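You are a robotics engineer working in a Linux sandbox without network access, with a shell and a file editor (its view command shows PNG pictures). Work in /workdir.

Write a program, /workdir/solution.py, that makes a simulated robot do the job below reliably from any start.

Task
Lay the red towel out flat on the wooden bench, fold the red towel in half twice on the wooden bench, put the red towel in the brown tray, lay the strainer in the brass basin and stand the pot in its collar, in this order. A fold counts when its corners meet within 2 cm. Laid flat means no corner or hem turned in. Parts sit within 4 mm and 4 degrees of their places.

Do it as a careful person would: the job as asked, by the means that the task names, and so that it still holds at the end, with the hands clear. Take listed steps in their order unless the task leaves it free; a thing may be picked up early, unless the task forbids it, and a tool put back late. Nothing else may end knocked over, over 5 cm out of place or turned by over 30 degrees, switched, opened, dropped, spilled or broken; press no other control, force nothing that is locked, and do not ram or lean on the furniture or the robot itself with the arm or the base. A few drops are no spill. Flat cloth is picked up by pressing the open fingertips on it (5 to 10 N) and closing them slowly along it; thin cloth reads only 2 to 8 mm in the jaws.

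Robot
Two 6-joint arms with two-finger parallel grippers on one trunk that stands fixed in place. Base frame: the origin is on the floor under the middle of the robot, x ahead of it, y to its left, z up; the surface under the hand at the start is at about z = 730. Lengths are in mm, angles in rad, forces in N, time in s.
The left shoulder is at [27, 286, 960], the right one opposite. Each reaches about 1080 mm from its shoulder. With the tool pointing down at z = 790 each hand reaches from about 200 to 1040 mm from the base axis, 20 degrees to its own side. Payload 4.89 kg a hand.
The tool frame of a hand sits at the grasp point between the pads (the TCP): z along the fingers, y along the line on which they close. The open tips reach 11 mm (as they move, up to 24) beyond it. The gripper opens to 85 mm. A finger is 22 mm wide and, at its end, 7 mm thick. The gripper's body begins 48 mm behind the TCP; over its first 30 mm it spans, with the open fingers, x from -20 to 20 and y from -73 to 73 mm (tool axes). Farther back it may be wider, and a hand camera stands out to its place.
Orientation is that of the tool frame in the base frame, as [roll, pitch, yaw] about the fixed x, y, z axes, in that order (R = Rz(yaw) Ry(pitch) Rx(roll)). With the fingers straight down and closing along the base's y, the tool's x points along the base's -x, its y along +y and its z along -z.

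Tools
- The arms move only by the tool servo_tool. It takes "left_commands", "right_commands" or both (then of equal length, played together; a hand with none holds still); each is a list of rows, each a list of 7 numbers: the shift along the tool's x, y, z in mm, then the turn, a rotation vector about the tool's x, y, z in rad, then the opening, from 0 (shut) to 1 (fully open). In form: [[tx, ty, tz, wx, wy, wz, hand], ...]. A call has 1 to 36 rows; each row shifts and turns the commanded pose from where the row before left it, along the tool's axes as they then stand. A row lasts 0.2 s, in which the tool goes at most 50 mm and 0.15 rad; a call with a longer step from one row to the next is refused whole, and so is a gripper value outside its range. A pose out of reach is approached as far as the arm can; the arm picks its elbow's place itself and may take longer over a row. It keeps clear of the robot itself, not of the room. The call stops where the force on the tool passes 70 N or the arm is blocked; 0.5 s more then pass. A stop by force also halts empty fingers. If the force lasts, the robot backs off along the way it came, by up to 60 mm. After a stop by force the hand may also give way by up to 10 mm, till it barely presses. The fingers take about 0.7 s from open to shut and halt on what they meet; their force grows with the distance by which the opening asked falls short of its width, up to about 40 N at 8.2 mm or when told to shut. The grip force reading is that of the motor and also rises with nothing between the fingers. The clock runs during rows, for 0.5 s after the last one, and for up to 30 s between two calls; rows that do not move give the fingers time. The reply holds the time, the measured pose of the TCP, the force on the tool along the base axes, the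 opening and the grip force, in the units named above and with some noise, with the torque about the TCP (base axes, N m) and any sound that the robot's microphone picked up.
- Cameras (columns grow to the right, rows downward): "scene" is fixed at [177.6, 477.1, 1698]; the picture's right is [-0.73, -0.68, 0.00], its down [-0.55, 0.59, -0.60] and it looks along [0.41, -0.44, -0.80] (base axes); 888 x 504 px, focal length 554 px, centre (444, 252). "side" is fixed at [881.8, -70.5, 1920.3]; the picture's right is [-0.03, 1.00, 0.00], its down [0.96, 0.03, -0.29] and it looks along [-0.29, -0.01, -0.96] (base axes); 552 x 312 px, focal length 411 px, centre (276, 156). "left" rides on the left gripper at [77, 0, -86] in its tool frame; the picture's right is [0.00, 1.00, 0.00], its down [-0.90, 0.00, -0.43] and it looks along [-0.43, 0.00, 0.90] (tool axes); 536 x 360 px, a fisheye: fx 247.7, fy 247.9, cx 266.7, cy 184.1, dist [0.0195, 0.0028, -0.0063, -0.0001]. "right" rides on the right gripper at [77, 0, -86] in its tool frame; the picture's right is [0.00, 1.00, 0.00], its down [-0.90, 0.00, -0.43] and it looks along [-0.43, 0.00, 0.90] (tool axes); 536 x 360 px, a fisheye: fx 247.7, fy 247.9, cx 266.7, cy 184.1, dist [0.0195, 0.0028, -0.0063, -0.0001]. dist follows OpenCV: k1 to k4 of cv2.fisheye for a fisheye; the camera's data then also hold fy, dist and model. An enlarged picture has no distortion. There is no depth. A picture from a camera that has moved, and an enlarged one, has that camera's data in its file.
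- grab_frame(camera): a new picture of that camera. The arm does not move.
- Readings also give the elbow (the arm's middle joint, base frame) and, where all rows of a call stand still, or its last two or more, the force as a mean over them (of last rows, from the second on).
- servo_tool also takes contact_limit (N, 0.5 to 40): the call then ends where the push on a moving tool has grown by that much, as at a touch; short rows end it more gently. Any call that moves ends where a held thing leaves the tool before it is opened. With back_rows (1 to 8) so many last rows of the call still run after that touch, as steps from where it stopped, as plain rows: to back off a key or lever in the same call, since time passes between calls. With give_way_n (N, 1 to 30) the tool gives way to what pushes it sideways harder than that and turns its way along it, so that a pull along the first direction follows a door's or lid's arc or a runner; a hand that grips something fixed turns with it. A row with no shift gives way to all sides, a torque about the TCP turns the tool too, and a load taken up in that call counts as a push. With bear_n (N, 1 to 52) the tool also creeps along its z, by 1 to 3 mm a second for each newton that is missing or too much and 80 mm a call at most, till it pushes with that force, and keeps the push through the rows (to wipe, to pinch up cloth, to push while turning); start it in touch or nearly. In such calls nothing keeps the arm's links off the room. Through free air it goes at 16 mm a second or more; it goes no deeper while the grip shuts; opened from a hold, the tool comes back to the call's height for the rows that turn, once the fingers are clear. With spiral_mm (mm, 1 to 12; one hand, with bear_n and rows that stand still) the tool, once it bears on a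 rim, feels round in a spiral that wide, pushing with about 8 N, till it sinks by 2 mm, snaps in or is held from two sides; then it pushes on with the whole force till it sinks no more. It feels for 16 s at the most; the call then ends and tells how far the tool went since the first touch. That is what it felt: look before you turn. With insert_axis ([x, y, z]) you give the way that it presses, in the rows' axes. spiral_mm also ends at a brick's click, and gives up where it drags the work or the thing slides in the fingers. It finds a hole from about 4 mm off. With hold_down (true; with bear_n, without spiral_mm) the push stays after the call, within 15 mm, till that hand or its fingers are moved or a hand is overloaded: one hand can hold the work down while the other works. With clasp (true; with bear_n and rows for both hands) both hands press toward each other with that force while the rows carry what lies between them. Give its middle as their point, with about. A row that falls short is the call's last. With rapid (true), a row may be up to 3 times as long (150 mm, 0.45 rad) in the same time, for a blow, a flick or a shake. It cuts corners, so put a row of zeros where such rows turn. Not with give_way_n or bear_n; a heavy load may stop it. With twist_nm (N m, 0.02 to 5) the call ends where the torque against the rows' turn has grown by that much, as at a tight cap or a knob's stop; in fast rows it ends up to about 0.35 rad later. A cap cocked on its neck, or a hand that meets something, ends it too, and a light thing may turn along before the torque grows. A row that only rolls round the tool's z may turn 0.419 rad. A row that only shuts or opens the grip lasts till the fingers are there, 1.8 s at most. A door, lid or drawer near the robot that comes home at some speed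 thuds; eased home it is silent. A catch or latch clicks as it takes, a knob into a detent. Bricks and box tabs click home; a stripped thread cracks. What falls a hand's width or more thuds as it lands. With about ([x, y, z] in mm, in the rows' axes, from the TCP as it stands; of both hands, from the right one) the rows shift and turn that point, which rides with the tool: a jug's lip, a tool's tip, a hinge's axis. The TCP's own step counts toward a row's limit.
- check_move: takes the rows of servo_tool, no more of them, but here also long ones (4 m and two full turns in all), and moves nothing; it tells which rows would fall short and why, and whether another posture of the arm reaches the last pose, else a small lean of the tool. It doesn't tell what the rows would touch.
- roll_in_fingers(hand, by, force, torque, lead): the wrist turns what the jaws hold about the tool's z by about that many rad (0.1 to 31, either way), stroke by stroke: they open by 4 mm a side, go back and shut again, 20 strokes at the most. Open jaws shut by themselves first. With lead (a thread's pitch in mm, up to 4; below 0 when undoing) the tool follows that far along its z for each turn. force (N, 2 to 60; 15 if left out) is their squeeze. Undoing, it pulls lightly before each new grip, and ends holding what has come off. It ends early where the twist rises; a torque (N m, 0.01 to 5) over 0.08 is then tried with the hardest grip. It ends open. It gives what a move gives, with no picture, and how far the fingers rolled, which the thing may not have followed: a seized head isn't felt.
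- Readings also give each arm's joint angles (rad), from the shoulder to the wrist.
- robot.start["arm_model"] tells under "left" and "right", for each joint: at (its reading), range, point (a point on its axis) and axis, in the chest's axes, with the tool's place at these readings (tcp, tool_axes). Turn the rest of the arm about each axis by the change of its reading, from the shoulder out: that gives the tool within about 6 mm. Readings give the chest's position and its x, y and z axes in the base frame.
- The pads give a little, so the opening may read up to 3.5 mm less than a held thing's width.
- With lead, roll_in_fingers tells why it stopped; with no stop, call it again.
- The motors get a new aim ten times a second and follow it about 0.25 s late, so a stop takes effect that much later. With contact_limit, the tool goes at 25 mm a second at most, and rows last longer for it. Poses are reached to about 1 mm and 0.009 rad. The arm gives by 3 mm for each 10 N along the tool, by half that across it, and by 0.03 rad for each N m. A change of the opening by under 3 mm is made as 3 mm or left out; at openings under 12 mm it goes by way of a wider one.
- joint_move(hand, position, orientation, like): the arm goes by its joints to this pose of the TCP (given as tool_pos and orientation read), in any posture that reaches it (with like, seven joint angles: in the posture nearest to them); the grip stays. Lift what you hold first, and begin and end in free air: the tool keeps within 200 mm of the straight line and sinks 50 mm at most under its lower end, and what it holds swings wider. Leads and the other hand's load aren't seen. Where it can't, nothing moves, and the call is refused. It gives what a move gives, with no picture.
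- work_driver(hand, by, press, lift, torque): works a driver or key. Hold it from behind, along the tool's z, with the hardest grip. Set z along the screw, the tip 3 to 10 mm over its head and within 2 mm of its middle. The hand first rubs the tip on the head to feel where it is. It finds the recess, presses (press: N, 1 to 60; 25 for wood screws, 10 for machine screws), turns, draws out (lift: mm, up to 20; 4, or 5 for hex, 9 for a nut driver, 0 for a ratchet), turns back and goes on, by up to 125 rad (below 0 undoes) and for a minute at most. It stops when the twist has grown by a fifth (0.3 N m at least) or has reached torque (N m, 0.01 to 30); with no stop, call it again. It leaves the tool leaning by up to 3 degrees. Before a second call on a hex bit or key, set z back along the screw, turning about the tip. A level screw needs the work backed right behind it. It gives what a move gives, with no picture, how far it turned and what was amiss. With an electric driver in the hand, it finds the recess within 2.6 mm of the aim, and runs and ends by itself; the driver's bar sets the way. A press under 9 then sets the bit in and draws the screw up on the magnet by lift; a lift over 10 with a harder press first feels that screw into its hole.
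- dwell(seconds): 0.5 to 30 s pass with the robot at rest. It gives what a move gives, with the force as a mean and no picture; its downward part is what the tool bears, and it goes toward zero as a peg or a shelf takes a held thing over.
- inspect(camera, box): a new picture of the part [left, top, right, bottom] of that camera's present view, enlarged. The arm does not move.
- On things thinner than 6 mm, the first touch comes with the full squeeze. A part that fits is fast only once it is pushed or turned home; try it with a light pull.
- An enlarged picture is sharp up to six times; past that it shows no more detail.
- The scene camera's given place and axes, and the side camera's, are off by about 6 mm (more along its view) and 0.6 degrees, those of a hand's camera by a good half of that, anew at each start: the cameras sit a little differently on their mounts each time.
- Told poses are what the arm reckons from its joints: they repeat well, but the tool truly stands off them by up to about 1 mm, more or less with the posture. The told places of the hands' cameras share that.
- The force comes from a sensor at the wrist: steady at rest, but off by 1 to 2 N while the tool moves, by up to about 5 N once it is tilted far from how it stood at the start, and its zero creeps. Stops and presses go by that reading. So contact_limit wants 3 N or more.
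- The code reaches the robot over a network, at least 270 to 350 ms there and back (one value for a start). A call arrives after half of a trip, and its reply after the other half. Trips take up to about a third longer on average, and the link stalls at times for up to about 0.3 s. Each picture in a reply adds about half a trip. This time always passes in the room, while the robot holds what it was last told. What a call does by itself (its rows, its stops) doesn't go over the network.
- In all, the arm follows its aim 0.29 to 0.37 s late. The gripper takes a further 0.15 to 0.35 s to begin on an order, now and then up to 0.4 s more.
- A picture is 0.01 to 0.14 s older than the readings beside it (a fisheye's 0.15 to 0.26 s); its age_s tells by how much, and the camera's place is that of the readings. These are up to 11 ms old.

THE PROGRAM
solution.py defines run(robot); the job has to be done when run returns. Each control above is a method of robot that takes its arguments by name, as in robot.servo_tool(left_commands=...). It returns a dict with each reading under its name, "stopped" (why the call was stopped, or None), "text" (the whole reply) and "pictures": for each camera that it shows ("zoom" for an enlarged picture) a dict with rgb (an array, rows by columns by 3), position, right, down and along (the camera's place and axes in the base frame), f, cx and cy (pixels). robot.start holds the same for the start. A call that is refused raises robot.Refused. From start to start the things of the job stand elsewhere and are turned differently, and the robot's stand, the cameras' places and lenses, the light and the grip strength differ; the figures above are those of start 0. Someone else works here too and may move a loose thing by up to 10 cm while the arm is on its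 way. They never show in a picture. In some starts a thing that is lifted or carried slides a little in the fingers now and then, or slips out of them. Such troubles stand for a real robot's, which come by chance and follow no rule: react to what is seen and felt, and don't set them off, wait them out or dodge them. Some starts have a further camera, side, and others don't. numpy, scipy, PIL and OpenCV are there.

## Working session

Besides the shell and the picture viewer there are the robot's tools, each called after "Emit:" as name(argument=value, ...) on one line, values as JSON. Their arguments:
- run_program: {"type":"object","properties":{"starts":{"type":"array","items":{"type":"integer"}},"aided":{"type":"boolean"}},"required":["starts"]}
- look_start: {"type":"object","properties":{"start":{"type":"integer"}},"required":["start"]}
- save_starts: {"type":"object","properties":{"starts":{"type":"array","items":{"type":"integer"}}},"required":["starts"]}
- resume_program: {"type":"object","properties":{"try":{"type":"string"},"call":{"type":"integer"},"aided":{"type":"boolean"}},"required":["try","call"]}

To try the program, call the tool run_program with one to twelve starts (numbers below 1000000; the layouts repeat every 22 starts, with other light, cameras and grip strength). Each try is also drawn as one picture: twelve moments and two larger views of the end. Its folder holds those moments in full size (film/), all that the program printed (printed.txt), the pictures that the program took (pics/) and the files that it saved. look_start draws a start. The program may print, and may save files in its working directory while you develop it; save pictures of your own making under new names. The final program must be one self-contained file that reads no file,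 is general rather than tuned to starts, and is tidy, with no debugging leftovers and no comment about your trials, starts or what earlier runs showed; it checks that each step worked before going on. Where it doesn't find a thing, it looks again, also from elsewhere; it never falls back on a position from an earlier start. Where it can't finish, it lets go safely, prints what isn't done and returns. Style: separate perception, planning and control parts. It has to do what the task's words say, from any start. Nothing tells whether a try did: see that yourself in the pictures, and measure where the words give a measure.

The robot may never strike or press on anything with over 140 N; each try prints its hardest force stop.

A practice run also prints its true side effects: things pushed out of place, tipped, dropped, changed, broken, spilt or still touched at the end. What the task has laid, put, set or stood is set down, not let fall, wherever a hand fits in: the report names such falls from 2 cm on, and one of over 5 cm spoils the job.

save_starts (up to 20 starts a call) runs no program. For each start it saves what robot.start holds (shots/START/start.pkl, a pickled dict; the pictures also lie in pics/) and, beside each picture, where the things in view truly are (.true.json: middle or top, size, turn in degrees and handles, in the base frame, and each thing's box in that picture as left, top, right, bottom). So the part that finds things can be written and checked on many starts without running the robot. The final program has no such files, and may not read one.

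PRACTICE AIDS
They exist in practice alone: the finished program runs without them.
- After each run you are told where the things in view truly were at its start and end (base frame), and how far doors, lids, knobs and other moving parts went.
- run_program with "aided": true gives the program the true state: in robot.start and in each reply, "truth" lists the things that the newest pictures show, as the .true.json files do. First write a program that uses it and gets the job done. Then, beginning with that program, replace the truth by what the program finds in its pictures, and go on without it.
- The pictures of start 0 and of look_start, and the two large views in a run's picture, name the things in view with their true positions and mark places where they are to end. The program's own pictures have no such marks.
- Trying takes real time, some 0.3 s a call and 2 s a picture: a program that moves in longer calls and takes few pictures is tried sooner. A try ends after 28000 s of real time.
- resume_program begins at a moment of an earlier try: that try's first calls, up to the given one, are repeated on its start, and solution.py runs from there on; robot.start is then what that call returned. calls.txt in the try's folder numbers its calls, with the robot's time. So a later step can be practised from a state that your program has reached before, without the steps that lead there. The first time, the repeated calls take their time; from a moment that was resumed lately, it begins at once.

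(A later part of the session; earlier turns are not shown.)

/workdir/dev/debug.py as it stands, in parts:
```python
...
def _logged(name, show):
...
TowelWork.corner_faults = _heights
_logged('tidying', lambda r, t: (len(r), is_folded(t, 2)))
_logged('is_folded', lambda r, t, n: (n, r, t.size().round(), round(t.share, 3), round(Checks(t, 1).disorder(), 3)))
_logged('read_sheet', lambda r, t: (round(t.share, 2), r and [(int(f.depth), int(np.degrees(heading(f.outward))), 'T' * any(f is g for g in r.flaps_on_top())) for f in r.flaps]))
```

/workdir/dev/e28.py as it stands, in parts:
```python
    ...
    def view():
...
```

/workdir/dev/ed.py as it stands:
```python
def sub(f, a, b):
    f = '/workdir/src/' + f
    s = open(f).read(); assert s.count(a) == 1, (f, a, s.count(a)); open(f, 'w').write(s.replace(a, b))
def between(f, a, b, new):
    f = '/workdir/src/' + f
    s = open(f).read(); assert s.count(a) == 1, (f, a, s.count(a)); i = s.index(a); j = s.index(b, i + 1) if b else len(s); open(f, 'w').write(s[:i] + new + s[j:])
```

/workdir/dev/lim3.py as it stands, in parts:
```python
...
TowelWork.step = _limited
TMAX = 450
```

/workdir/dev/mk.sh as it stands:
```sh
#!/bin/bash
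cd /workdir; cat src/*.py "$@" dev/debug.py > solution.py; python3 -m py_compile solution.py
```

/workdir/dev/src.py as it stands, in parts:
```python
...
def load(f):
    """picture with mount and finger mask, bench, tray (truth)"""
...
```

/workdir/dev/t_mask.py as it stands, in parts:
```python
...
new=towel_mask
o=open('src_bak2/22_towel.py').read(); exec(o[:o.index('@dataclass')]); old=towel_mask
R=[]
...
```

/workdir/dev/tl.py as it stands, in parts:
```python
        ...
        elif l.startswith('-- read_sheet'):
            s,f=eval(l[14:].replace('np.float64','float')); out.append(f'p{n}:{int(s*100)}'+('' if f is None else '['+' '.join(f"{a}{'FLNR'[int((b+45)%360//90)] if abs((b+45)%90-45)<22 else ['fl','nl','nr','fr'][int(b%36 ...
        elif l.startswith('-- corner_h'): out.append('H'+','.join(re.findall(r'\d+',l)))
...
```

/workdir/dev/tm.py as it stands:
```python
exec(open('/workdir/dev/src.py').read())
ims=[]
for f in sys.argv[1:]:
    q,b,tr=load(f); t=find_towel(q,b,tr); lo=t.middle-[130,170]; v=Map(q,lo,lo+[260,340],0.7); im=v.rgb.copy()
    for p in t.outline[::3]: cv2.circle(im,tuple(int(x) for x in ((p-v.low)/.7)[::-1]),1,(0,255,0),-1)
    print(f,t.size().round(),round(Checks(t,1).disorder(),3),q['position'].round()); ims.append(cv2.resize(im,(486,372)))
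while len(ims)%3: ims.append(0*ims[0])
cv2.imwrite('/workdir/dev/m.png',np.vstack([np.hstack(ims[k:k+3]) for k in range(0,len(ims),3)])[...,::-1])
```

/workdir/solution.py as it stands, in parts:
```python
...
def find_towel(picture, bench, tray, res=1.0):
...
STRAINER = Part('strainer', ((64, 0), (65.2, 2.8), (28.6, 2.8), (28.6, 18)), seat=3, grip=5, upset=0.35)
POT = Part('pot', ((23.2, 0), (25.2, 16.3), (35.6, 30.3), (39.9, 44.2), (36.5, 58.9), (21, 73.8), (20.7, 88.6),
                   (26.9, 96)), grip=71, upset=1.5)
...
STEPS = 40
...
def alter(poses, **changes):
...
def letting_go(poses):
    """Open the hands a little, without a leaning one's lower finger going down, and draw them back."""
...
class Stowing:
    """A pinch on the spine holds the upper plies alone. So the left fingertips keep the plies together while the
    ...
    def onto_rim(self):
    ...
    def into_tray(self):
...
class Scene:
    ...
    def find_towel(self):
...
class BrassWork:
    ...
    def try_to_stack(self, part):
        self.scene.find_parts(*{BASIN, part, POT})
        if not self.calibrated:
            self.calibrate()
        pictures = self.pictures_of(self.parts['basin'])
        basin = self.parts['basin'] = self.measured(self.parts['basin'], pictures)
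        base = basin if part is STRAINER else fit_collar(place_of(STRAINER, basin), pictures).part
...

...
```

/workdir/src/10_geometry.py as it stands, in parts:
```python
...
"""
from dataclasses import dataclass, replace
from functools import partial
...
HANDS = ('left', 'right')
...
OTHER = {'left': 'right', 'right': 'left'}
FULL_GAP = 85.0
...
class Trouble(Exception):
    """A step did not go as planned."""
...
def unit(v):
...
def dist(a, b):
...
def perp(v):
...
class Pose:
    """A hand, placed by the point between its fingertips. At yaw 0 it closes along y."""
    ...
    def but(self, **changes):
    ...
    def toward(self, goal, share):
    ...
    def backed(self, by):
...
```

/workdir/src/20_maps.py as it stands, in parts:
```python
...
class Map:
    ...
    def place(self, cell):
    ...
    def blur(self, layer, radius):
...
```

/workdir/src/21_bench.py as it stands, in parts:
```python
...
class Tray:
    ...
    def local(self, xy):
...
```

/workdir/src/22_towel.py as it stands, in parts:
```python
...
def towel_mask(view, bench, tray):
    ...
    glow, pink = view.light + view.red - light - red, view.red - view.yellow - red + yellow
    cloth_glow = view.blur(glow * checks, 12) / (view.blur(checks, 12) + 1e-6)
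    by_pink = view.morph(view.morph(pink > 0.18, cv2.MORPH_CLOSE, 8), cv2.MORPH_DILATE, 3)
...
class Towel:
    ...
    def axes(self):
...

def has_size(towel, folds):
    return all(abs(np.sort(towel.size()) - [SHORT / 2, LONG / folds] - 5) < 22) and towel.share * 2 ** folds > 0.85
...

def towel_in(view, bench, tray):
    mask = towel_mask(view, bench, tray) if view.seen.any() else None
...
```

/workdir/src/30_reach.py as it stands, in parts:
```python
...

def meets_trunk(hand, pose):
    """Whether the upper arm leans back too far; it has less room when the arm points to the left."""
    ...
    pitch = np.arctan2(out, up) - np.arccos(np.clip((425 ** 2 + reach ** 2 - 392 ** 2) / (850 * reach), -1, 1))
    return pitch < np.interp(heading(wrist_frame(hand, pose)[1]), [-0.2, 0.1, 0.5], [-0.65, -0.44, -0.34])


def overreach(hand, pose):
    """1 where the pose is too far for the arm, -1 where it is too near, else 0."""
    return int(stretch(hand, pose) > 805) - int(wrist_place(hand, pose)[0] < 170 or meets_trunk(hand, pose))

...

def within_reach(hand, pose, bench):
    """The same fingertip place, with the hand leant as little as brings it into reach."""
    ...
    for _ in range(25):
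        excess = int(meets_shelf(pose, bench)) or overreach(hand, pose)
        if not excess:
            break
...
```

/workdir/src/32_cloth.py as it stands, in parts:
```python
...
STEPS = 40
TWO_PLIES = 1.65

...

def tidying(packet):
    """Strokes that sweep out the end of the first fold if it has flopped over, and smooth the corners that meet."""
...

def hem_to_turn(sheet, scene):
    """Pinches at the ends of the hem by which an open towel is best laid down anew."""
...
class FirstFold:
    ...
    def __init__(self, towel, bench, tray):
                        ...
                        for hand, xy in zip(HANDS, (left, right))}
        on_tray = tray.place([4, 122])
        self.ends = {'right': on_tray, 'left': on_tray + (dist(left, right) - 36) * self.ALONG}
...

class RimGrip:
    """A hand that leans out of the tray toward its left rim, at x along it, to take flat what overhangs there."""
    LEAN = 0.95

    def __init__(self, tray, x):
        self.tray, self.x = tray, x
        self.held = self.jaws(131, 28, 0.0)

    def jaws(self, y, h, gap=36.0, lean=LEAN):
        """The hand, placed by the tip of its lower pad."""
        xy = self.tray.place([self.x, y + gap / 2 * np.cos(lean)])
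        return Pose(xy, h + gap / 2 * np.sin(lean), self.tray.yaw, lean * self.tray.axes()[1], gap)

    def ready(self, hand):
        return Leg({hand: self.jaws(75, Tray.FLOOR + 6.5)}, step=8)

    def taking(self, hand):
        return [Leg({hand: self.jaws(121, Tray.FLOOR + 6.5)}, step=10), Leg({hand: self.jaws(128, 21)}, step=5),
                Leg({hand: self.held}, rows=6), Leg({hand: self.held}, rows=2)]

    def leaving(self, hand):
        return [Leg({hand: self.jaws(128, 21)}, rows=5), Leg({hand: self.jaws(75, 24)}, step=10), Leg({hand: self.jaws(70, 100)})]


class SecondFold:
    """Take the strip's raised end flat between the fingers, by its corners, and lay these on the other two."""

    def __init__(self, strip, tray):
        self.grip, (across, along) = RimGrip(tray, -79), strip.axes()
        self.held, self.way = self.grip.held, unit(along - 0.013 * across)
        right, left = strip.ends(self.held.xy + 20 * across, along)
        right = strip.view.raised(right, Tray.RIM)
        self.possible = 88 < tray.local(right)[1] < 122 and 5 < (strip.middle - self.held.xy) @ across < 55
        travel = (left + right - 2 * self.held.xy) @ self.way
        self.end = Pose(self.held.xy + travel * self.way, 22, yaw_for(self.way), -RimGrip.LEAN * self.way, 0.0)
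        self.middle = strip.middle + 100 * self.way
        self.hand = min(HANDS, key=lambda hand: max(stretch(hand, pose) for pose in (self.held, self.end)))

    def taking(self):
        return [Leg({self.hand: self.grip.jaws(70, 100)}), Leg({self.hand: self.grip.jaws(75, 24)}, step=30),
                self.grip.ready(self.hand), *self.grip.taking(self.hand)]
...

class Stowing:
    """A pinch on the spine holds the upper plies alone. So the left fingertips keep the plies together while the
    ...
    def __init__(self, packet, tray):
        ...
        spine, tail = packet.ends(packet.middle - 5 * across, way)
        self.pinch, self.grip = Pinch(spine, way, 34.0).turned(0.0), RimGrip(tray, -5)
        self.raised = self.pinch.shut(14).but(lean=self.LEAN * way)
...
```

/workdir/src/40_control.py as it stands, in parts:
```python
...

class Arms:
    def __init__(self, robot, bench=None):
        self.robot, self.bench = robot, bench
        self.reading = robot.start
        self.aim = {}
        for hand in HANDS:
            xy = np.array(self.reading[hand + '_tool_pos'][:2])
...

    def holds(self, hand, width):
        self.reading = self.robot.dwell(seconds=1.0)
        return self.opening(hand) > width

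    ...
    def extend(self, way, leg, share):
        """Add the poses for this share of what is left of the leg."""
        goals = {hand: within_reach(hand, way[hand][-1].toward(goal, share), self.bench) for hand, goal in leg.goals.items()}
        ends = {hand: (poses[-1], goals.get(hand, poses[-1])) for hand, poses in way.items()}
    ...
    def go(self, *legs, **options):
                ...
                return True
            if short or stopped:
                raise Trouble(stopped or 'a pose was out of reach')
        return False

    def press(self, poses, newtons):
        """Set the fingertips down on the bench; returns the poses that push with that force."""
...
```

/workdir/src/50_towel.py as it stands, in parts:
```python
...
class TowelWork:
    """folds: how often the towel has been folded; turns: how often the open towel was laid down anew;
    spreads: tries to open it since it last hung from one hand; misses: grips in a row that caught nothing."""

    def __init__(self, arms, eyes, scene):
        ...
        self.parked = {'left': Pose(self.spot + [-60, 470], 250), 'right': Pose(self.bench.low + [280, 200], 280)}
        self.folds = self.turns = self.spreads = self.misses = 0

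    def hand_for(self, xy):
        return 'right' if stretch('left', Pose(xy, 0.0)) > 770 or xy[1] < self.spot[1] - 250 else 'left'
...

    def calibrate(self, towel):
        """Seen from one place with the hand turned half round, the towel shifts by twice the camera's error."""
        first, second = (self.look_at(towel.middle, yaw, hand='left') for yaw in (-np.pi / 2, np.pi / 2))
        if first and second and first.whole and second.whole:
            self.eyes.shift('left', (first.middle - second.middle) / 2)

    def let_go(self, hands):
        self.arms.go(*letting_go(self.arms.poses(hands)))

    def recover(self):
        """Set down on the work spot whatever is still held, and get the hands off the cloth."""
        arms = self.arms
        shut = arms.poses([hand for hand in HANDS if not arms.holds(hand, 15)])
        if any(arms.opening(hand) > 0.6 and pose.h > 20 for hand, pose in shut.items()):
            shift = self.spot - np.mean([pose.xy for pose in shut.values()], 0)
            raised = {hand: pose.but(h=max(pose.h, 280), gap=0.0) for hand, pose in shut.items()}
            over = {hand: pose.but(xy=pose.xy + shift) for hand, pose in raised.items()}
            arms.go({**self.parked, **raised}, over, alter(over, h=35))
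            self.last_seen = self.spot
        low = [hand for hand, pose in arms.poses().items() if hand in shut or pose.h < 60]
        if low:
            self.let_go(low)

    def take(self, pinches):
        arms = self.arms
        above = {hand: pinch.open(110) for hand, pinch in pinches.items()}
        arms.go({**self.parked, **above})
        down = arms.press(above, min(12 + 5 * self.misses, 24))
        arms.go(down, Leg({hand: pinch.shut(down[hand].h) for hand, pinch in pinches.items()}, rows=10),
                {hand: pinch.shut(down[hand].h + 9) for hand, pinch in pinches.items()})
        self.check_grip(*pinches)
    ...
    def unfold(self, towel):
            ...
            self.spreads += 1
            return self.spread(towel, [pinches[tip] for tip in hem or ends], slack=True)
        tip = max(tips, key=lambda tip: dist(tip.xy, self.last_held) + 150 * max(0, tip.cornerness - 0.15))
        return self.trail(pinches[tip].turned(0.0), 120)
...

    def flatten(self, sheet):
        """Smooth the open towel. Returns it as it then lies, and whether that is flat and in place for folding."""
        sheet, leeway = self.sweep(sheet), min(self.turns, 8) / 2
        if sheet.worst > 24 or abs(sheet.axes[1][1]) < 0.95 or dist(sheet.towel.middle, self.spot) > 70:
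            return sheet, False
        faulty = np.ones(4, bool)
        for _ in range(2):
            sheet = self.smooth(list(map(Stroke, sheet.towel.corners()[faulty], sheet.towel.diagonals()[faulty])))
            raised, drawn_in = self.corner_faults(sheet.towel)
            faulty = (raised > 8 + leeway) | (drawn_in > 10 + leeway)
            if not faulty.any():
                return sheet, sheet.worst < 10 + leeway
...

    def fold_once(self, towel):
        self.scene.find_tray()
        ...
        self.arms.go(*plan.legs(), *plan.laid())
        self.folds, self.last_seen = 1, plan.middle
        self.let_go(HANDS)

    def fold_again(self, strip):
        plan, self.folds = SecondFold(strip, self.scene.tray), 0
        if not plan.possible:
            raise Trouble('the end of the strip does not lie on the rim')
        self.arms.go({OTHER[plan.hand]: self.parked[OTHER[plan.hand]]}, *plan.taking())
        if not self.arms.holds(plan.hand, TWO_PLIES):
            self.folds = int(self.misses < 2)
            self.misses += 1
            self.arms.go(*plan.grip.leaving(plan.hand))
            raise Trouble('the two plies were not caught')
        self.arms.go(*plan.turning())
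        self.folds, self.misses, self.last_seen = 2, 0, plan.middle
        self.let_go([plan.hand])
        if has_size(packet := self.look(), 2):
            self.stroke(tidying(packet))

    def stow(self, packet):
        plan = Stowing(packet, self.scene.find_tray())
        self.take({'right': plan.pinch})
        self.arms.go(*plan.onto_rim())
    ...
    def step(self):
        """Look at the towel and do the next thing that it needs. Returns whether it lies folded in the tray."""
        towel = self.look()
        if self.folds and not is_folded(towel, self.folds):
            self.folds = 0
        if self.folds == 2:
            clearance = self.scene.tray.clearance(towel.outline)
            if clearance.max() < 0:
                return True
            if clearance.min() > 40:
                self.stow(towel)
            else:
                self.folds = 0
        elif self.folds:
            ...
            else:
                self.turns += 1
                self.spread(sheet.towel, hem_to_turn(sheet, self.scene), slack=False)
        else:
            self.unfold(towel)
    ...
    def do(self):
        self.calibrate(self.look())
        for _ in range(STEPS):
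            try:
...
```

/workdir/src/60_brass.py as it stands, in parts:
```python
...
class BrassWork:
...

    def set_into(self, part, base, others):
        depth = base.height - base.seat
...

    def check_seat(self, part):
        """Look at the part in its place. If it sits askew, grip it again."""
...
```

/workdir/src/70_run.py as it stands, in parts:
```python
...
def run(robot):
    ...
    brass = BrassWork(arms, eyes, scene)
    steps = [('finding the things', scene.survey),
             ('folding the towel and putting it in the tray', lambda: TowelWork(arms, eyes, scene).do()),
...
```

```bash
cd /workdir; cp -r src src_bak8; python3 - <<'E'
exec(open('/workdir/dev/ed.py').read())
# perception gates
between('22_towel.py','def has_size','def towel_in','''def is_folded(towel, times, leeway):
    """Whether the towel has the size that so many folds give it, and one even layer on top."""
    excess = np.sort(towel.size()) * [1, times / 2] - Sheet.SIZE / 2
    return (all(abs(excess) < 11.5 + leeway) and towel.share * 2 ** times > 0.9
            and Checks(towel, 1).disorder() < 0.025 + leeway / 400)


''')
sub('22_towel.py',"view.blur(glow * checks, 12) / (view.blur(checks, 12) + 1e-6)","view.blur(glow * checks, 20) / (view.blur(checks, 20) + 1e-6)")
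# reach
sub('30_reach.py','def meets_trunk(hand, pose):','def meets_trunk(hand, pose, caution):')
sub('30_reach.py','    return pitch < np.interp','    return pitch - caution < np.interp')
sub('30_reach.py','def overreach(hand, pose):','def overreach(hand, pose, caution=0.0):')
sub('30_reach.py','or meets_trunk(hand, pose))','or meets_trunk(hand, pose, caution))')
sub('30_reach.py','def within_reach(hand, pose, bench):','def within_reach(hand, pose, bench, caution):')
sub('30_reach.py','or overreach(hand, pose)\n','or overreach(hand, pose, caution)\n')
sub('40_control.py','''class Arms:
    def __init__(self, robot, bench=None):
        self.robot, self.bench = robot, bench
''','''class Arms:
    """caution: by how much more the upper arms keep off the trunk, since a move fell short."""

    def __init__(self, robot, bench=None):
        self.robot, self.bench, self.caution = robot, bench, 0.0
''')
sub('40_control.py',"goals = {hand: within_reach(hand, way[hand][-1].toward(goal, share), self.bench) for hand, goal in leg.goals.items()}","""goals = {hand: within_reach(hand, way[hand][-1].toward(goal, share), self.bench, self.caution)
                 for hand, goal in leg.goals.items()}""")
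sub('40_control.py',"""            if short or stopped:
""","""            if short or stopped:
                self.caution = min(self.caution + 0.05 * short, 0.15)
""")
# planning
sub('32_cloth.py','TWO_PLIES = 1.65','TWO_PLIES = 1.85')
between('32_cloth.py','def tidying','def hem_to_turn','')
sub('32_cloth.py','tray.place([4, 122])','tray.place([4, 126])')
between('32_cloth.py','class RimGrip','class Stowing','''class RimGrip:
    """A hand that leans out of the tray toward its left rim, to take flat what overhangs there as far as x, y."""
    LEAN, LOW = 0.95, Tray.FLOOR + 8

    def __init__(self, tray, x, y):
        self.tray, self.x, self.under = tray, x, min(y + 13, 132)
        self.held = self.jaws(self.under + 6, 28, 0.0)

    def jaws(self, y, h, gap=36.0, lean=LEAN):
        """The hand, placed by the tip of its lower pad."""
        xy = self.tray.place([self.x, y + gap / 2 * np.cos(lean)])
        return Pose(xy, h + gap / 2 * np.sin(lean), self.tray.yaw, lean * self.tray.axes()[1], gap)

    def ready(self, hand):
        return Leg({hand: self.jaws(75, self.LOW)}, step=8)

    def taking(self, hand):
        return [Leg({hand: self.jaws(self.under, self.LOW)}, step=10), Leg({hand: self.jaws(self.under + 3, 21)}, step=4),
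                Leg({hand: self.held}, rows=6), Leg({hand: self.held}, rows=4)]


class SecondFold:
    """Take the strip's raised end flat between the fingers, by its corners, and lay these on the other two."""

    def __init__(self, strip, tray):
        across, along = strip.axes()
        right, left = strip.ends(tray.place([-59, 130]), along)
        right = strip.view.raised(right, Tray.RIM)
        self.grip = RimGrip(tray, -79, tray.local(right)[1])
        self.held, self.way = self.grip.held, unit(along - 0.013 * across)
        self.possible = 95 < tray.local(right)[1] < 127 and 5 < (strip.middle - self.held.xy) @ across < 55
        travel = (left + right - 2 * self.held.xy) @ self.way
        self.end = Pose(self.held.xy + travel * self.way, 22, yaw_for(self.way), -RimGrip.LEAN * self.way, 0.0)
        self.middle = strip.middle + 100 * self.way
        self.hand = min(HANDS, key=lambda hand: max(stretch(hand, pose) for pose in (self.held, self.end)))

    def taking(self):
        return [Leg({self.hand: self.grip.jaws(70, 100)}), Leg({self.hand: self.grip.jaws(75, 24)}, step=30),
                self.grip.ready(self.hand), *self.grip.taking(self.hand)]

    def turning(self):
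        """An arc that ends to one side of the goal; the last bit then draws the upper half out smooth."""
        aside, legs = self.end.but(xy=self.end.xy - 30 * perp(self.way) - 3 * self.way), []
        for share in np.linspace(0.05, 1, 20):
            pose = self.held.toward(aside, 0.3 - 0.3 * np.cos(np.pi * share) + 0.4 * share)
            lean = RimGrip.LEAN * np.clip(1.6 - 3.2 * share, -1, 1) * self.way
            legs.append(Leg({self.hand: pose.but(h=pose.h + 135 * np.sin(np.pi * share), lean=lean)}))
        return [*legs, Leg({self.hand: self.end}, step=8)]


''')
sub('32_cloth.py','RimGrip(tray, -5)','RimGrip(tray, -5, 111)')
# job
sub('50_towel.py','''    """folds: how often the towel has been folded; turns: how often the open towel was laid down anew;
    spreads: tries to open it since it last hung from one hand; misses: grips in a row that caught nothing."""''','''    """folds: how many folds the towel has; rounds: how often folding was begun; turns: how often a smoothed towel was
    not flat; spreads: tries to open it since it last hung from one hand; misses: grips in a row that caught nothing."""''')
sub('50_towel.py','self.folds = self.turns =','self.folds = self.rounds = self.turns =')
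between('50_towel.py','    def flatten','    def fold_once','''    def flatten(self, sheet):
        """Smooth the open towel. Returns it as it then lies, and whether that is flat and in place for folding."""
        sheet, leeway = self.sweep(sheet), min(self.turns, 5)
        if sheet.worst > 24 or abs(sheet.axes[1][1]) < 0.95 or dist(sheet.towel.middle, self.spot) > 70:
            return sheet, False
        sheet = self.smooth(list(map(Stroke, sheet.towel.corners(), sheet.towel.diagonals())))
        flat = sheet.worst < 10 + leeway and all(np.max(self.corner_faults(sheet.towel), 1) < 8 + leeway)
        self.turns = 0 if flat else self.turns + 1
        return sheet, flat

''')
sub('50_towel.py','self.folds, self.last_seen = 1, plan.middle','self.folds, self.rounds, self.last_seen = 1, self.rounds + 1, plan.middle')
between('50_towel.py','    def fold_again','    def stow','''    def fold_again(self, strip):
        plan, self.folds = SecondFold(strip, self.scene.tray), 0
        if not plan.possible:
            raise Trouble('the end of the strip does not lie on the rim')
        self.arms.go({OTHER[plan.hand]: self.parked[OTHER[plan.hand]]}, *plan.taking())
        self.arms.go(*plan.turning())
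        if not self.arms.holds(plan.hand, TWO_PLIES - self.leeway() / 8):
            self.let_go([plan.hand])
            raise Trouble('the two plies were not held')
        self.folds, self.last_seen = 2, plan.middle
        self.let_go([plan.hand])
        if is_folded(packet := self.look(), 2, self.leeway()):
            self.stroke([Stroke(packet.corners()[1], packet.diagonals()[1], 58, rise=0.025)])

    def leeway(self):
        """By how many mm more a fold may be off, after earlier ones were undone."""
        return min(1.5 * (self.rounds - 1), 6)

''')
sub('50_towel.py','''        if self.folds and not is_folded(towel, self.folds):
            self.folds = 0
        if self.folds == 2:
            clearance = self.scene.tray.clearance(towel.outline)
            if clearance.max() < 0:
''','''        clearance = self.scene.tray.clearance(towel.outline)
        in_tray = clearance.max() < 0
        if self.folds and not is_folded(towel, self.folds, self.leeway() + 6 * in_tray):
            self.folds = 0
        if self.folds == 2:
            if in_tray:
''')
between('60_brass.py','    def set_into','    def check_seat','''    def touch_down(self, pose, depth):
        """Lower the held part onto what is under it at this pose. Returns how far above the pose it stopped."""
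        self.go(self.pose().backed(6), pose.backed(depth + 13), step=8)
        self.lower(pose.backed(-7))
        return self.pose().h - pose.h

    def set_into(self, part, base, others):
        """A part that stops too high is on the rim, or has slid in the fingers: then it goes where it sinks deepest."""
        depth = base.height - base.seat
        held = self.held_above(part, base.surface()[:, 2].max() + 4 + part.height - part.grip)
        seated = pose_to_set(held, self.pose(), part.seated_in(base))
        self.carry(part, seated.backed(depth + 13), others)
        if not still_there(self.parts['basin'], self.eyes.frame('right')):
            raise Trouble('the basin is not where it was')
        poses, heights = round_about(seated), []
        for pose in poses:
            heights.append(self.touch_down(pose, depth))
            if heights[-1] < max(depth / 2, max(heights) - 0.8 * depth):
                break
        else:
            if np.ptp(heights) < depth / 2:
                raise Trouble(f'the {part.name} would not go into the {base.name}')
            self.touch_down(poses[np.argmin(heights)], depth)
        self.let_go()

''')
s=open('dev/debug.py').read()
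s=s.replace("_logged('tidying', lambda r, t: (len(r), is_folded(t, 2)))\n","").replace("lambda r, t, n: (n, r,","lambda r, t, n, l: (n, r,")
open('dev/debug.py','w').write(s)
E
python3 dev/tm.py runs/121_start245/p052* runs/097_start188/p028* runs/121_start247/p031* runs/121_start242/p051* runs/121_start248/p031* runs/114_start217/p030*; grep -h 'is_folded (1' runs/119*/log.txt runs/114*/log.txt | sed 's/np.float64//g' | cut -c14-90
```

```text
runs/121_start245/p052_find_tray.pkl [155. 216.] 0.01 [ 412. -520. 1230.]
runs/097_start188/p028_find_tray.pkl [155. 217.] 0.004 [ 456. -510. 1231.]
runs/121_start247/p031_find_tray.pkl [162. 221.] 0.025 [ 355. -436. 1230.]
runs/121_start242/p051_find_tray.pkl [157. 220.] 0.005 [ 450. -402. 1230.]
runs/121_start248/p031_find_tray.pkl [160. 220.] 0.017 [ 426. -505. 1231.]
runs/114_start217/p030_end.pkl [158. 220.] 0.005 [ 389. -654. 1231.]
(1, np.True_, array([157., 421.]), (0.521), (0.006))
(1, np.True_, array([156., 421.]), (0.519), (0.009))
(1, np.True_, array([151., 419.]), (0.52), (0.006))
(1, np.True_, array([150., 418.]), (0.513), (0.004))
(1, np.True_, array([151., 418.]), (0.519), (0.014))
(1, np.True_, array([152., 420.]), (0.52), (0.01))
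(1, np.True_, array([155., 420.]), (0.522), (0.004))
(1, np.True_, array([151., 415.]), (0.511), (0.008))
(1, np.True_, array([154., 415.]), (0.509), (0.006))
(1, np.True_, array([154., 417.]), (0.511), (0.02))
(1, np.True_, array([152., 422.]), (0.524), (0.009))
(1, np.True_, array([153., 423.]), (0.527), (0.002))
(1, np.True_, array([153., 420.]), (0.522), (0.005))
(1, np.True_, array([153., 421.]), (0.526), (0.013))
```

View /workdir/dev/m.png

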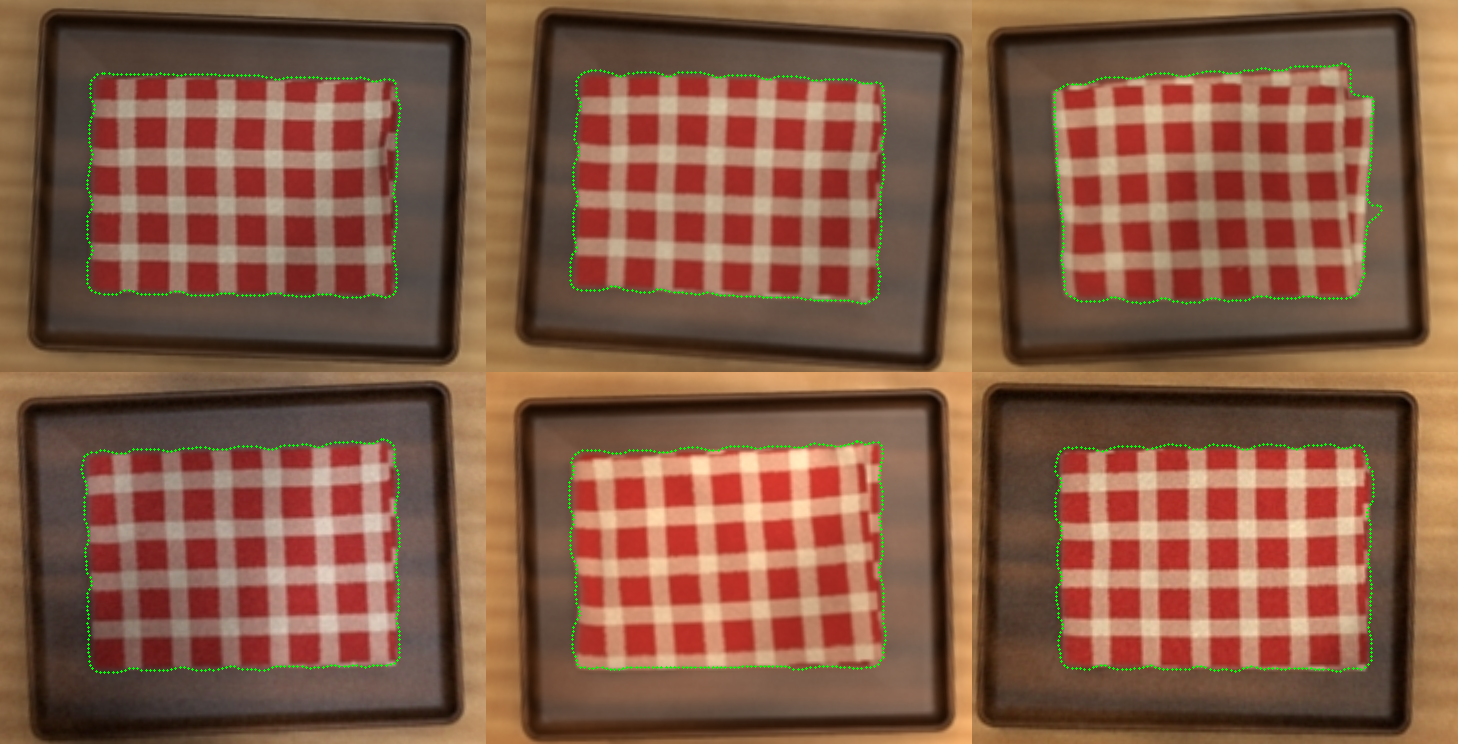

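```bash
cd /workdir; python3 - <<'E'
exec(open('/workdir/dev/ed.py').read())
sub('50_towel.py','''        if not self.arms.holds(plan.hand, TWO_PLIES - self.leeway() / 8):
            self.let_go([plan.hand])
            raise Trouble('the two plies were not held')
        self.folds, self.last_seen = 2, plan.middle
        self.let_go([plan.hand])
        if is_folded(packet := self.look(), 2, self.leeway()):
''','''        both_plies, self.last_seen = self.arms.holds(plan.hand, TWO_PLIES - self.leeway() / 8), plan.middle
        self.let_go([plan.hand])
        if both_plies and is_folded(packet := self.look(), 2, self.leeway()):
            self.folds = 2
''')
sub('50_towel.py','''        in_tray = clearance.max() < 0
        if self.folds and not is_folded(towel, self.folds, self.leeway() + 6 * in_tray):
''','''        if self.folds and not is_folded(towel, self.folds, self.leeway() + 6 * (clearance.min() < 0)):
''')
sub('50_towel.py','            if in_tray:\n','            if clearance.max() < 0:\n')
sub('50_towel.py','''            else:
                self.turns += 1
                self.spread(''','''            else:
                self.spread(''')
between('50_towel.py','    def calibrate','    def take','''    def calibrate(self, towel):
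        """Seen from one place with the hand turned half round, the towel shifts by twice the camera's error."""
        first, second = (self.look_at(towel.middle, yaw, hand='left') for yaw in (-np.pi / 2, np.pi / 2))
        if first and second and first.whole and second.whole:
            self.eyes.shift('left', (first.middle - second.middle) / 2)
            self.calibrated = True

    def let_go(self, hands):
        if hands:
            self.arms.go(*letting_go(self.arms.poses(hands)))

    def set_down(self, hands):
        """Bring to the work spot whatever these hands hold up."""
        poses = self.arms.poses(hands)
        if any(pose.h > 20 and self.arms.holds(hand, 0.6) for hand, pose in poses.items()):
            shift = self.spot - np.mean([pose.xy for pose in poses.values()], 0)
            raised = {hand: pose.but(h=max(pose.h, 280), gap=0.0) for hand, pose in poses.items()}
            over = {hand: pose.but(xy=pose.xy + shift) for hand, pose in raised.items()}
            self.arms.go({**self.parked, **raised}, over, alter(over, h=35))
            self.last_seen = self.spot

    def recover(self):
        self.arms.settle()
        shut = [hand for hand in HANDS if self.arms.opening(hand) < 15]
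        with suppress(Trouble):
            self.set_down(shut)
        with suppress(Trouble):
            self.let_go([hand for hand, pose in self.arms.poses().items() if hand in shut or pose.h < 60])

''')
sub('50_towel.py',"self.spreads = self.misses = 0\n","self.spreads = self.misses = 0\n        self.calibrated = False\n")
sub('50_towel.py','''        towel = self.look()
        clearance =''','''        if not self.calibrated:
            self.calibrate(self.look())
        towel = self.look()
        clearance =''')
sub('50_towel.py','''        self.calibrate(self.look())
        for _ in range(STEPS)''','''        for _ in range(STEPS)''')
sub('40_control.py','''    def holds(self, hand, width):
        self.reading = self.robot.dwell(seconds=1.0)
''','''    def settle(self):
        self.reading = self.robot.dwell(seconds=1.0)

    def holds(self, hand, width):
        self.settle()
''')
sub('10_geometry.py','from dataclasses','from contextlib import suppress\nfrom dataclasses')
sub('40_control.py','''    def press(self, poses, newtons):''','''    def withdraw(self):
        """Open the hands and raise them well clear of the work."""
        poses = alter(self.poses(), gap=FULL_GAP, squeeze=False)
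        self.go(Leg(poses, rows=4), {hand: pose.but(h=max(pose.h, 280)) for hand, pose in poses.items()})

    def press(self, poses, newtons):''')
between('70_run.py','    steps = [',None,'''    steps = [('finding the things', partial(retry, 3, scene.survey, arms.withdraw)),
             ('folding the towel and putting it in the tray', lambda: TowelWork(arms, eyes, scene).do()),
             ('laying the strainer in the basin', partial(brass.stack, STRAINER)),
             ('standing the pot in its collar', partial(brass.stack, POT))]
    for done, (_, step) in enumerate(steps):
        try:
            step()
        except Trouble as trouble:
            print(f'Stopped: {trouble}. Not done: ' + '; '.join(name for name, _ in steps[done:]) + '.')
            break
    with suppress(Trouble):
        arms.withdraw()
''')
E
sed -i 's/TMAX = 450/TMAX = 750/' dev/lim3.py; dev/mk.sh dev/lim3.py; python3 -m pyflakes solution.py 2>&1 | head; cat > /tmp/a.py <<'E'
exec(open('/workdir/dev/src.py').read())
for f in ['runs/121_start249/p045*','runs/121_start242/p044*','runs/121_start246/p027*']:
    q,b,tr=load(glob.glob(f)[0]); t=find_towel(q,b,tr); p=SecondFold(t,tr); print(p.possible,p.grip.under,p.end.xy,p.hand,is_folded(t,1,6),len(p.taking()),len(p.turning()))
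q,b,tr=load(glob.glob('runs/121_start242/p048*')[0]); t=find_towel(q,b,tr); s=Stowing(t,tr); s.onto_rim(); s.into_tray(); print(is_folded(t,2,0))
E
python3 /tmp/a.py
```

```text
python3.13: No module named pyflakes
True 130.794425043326 [ 285.24132003 -121.27731992] right True 7 21
True 125.64167380307154 [386.78118237 103.68245361] right True 7 21
True 130.97470570917312 [489.79684107 231.24446007] left True 7 21
True
```

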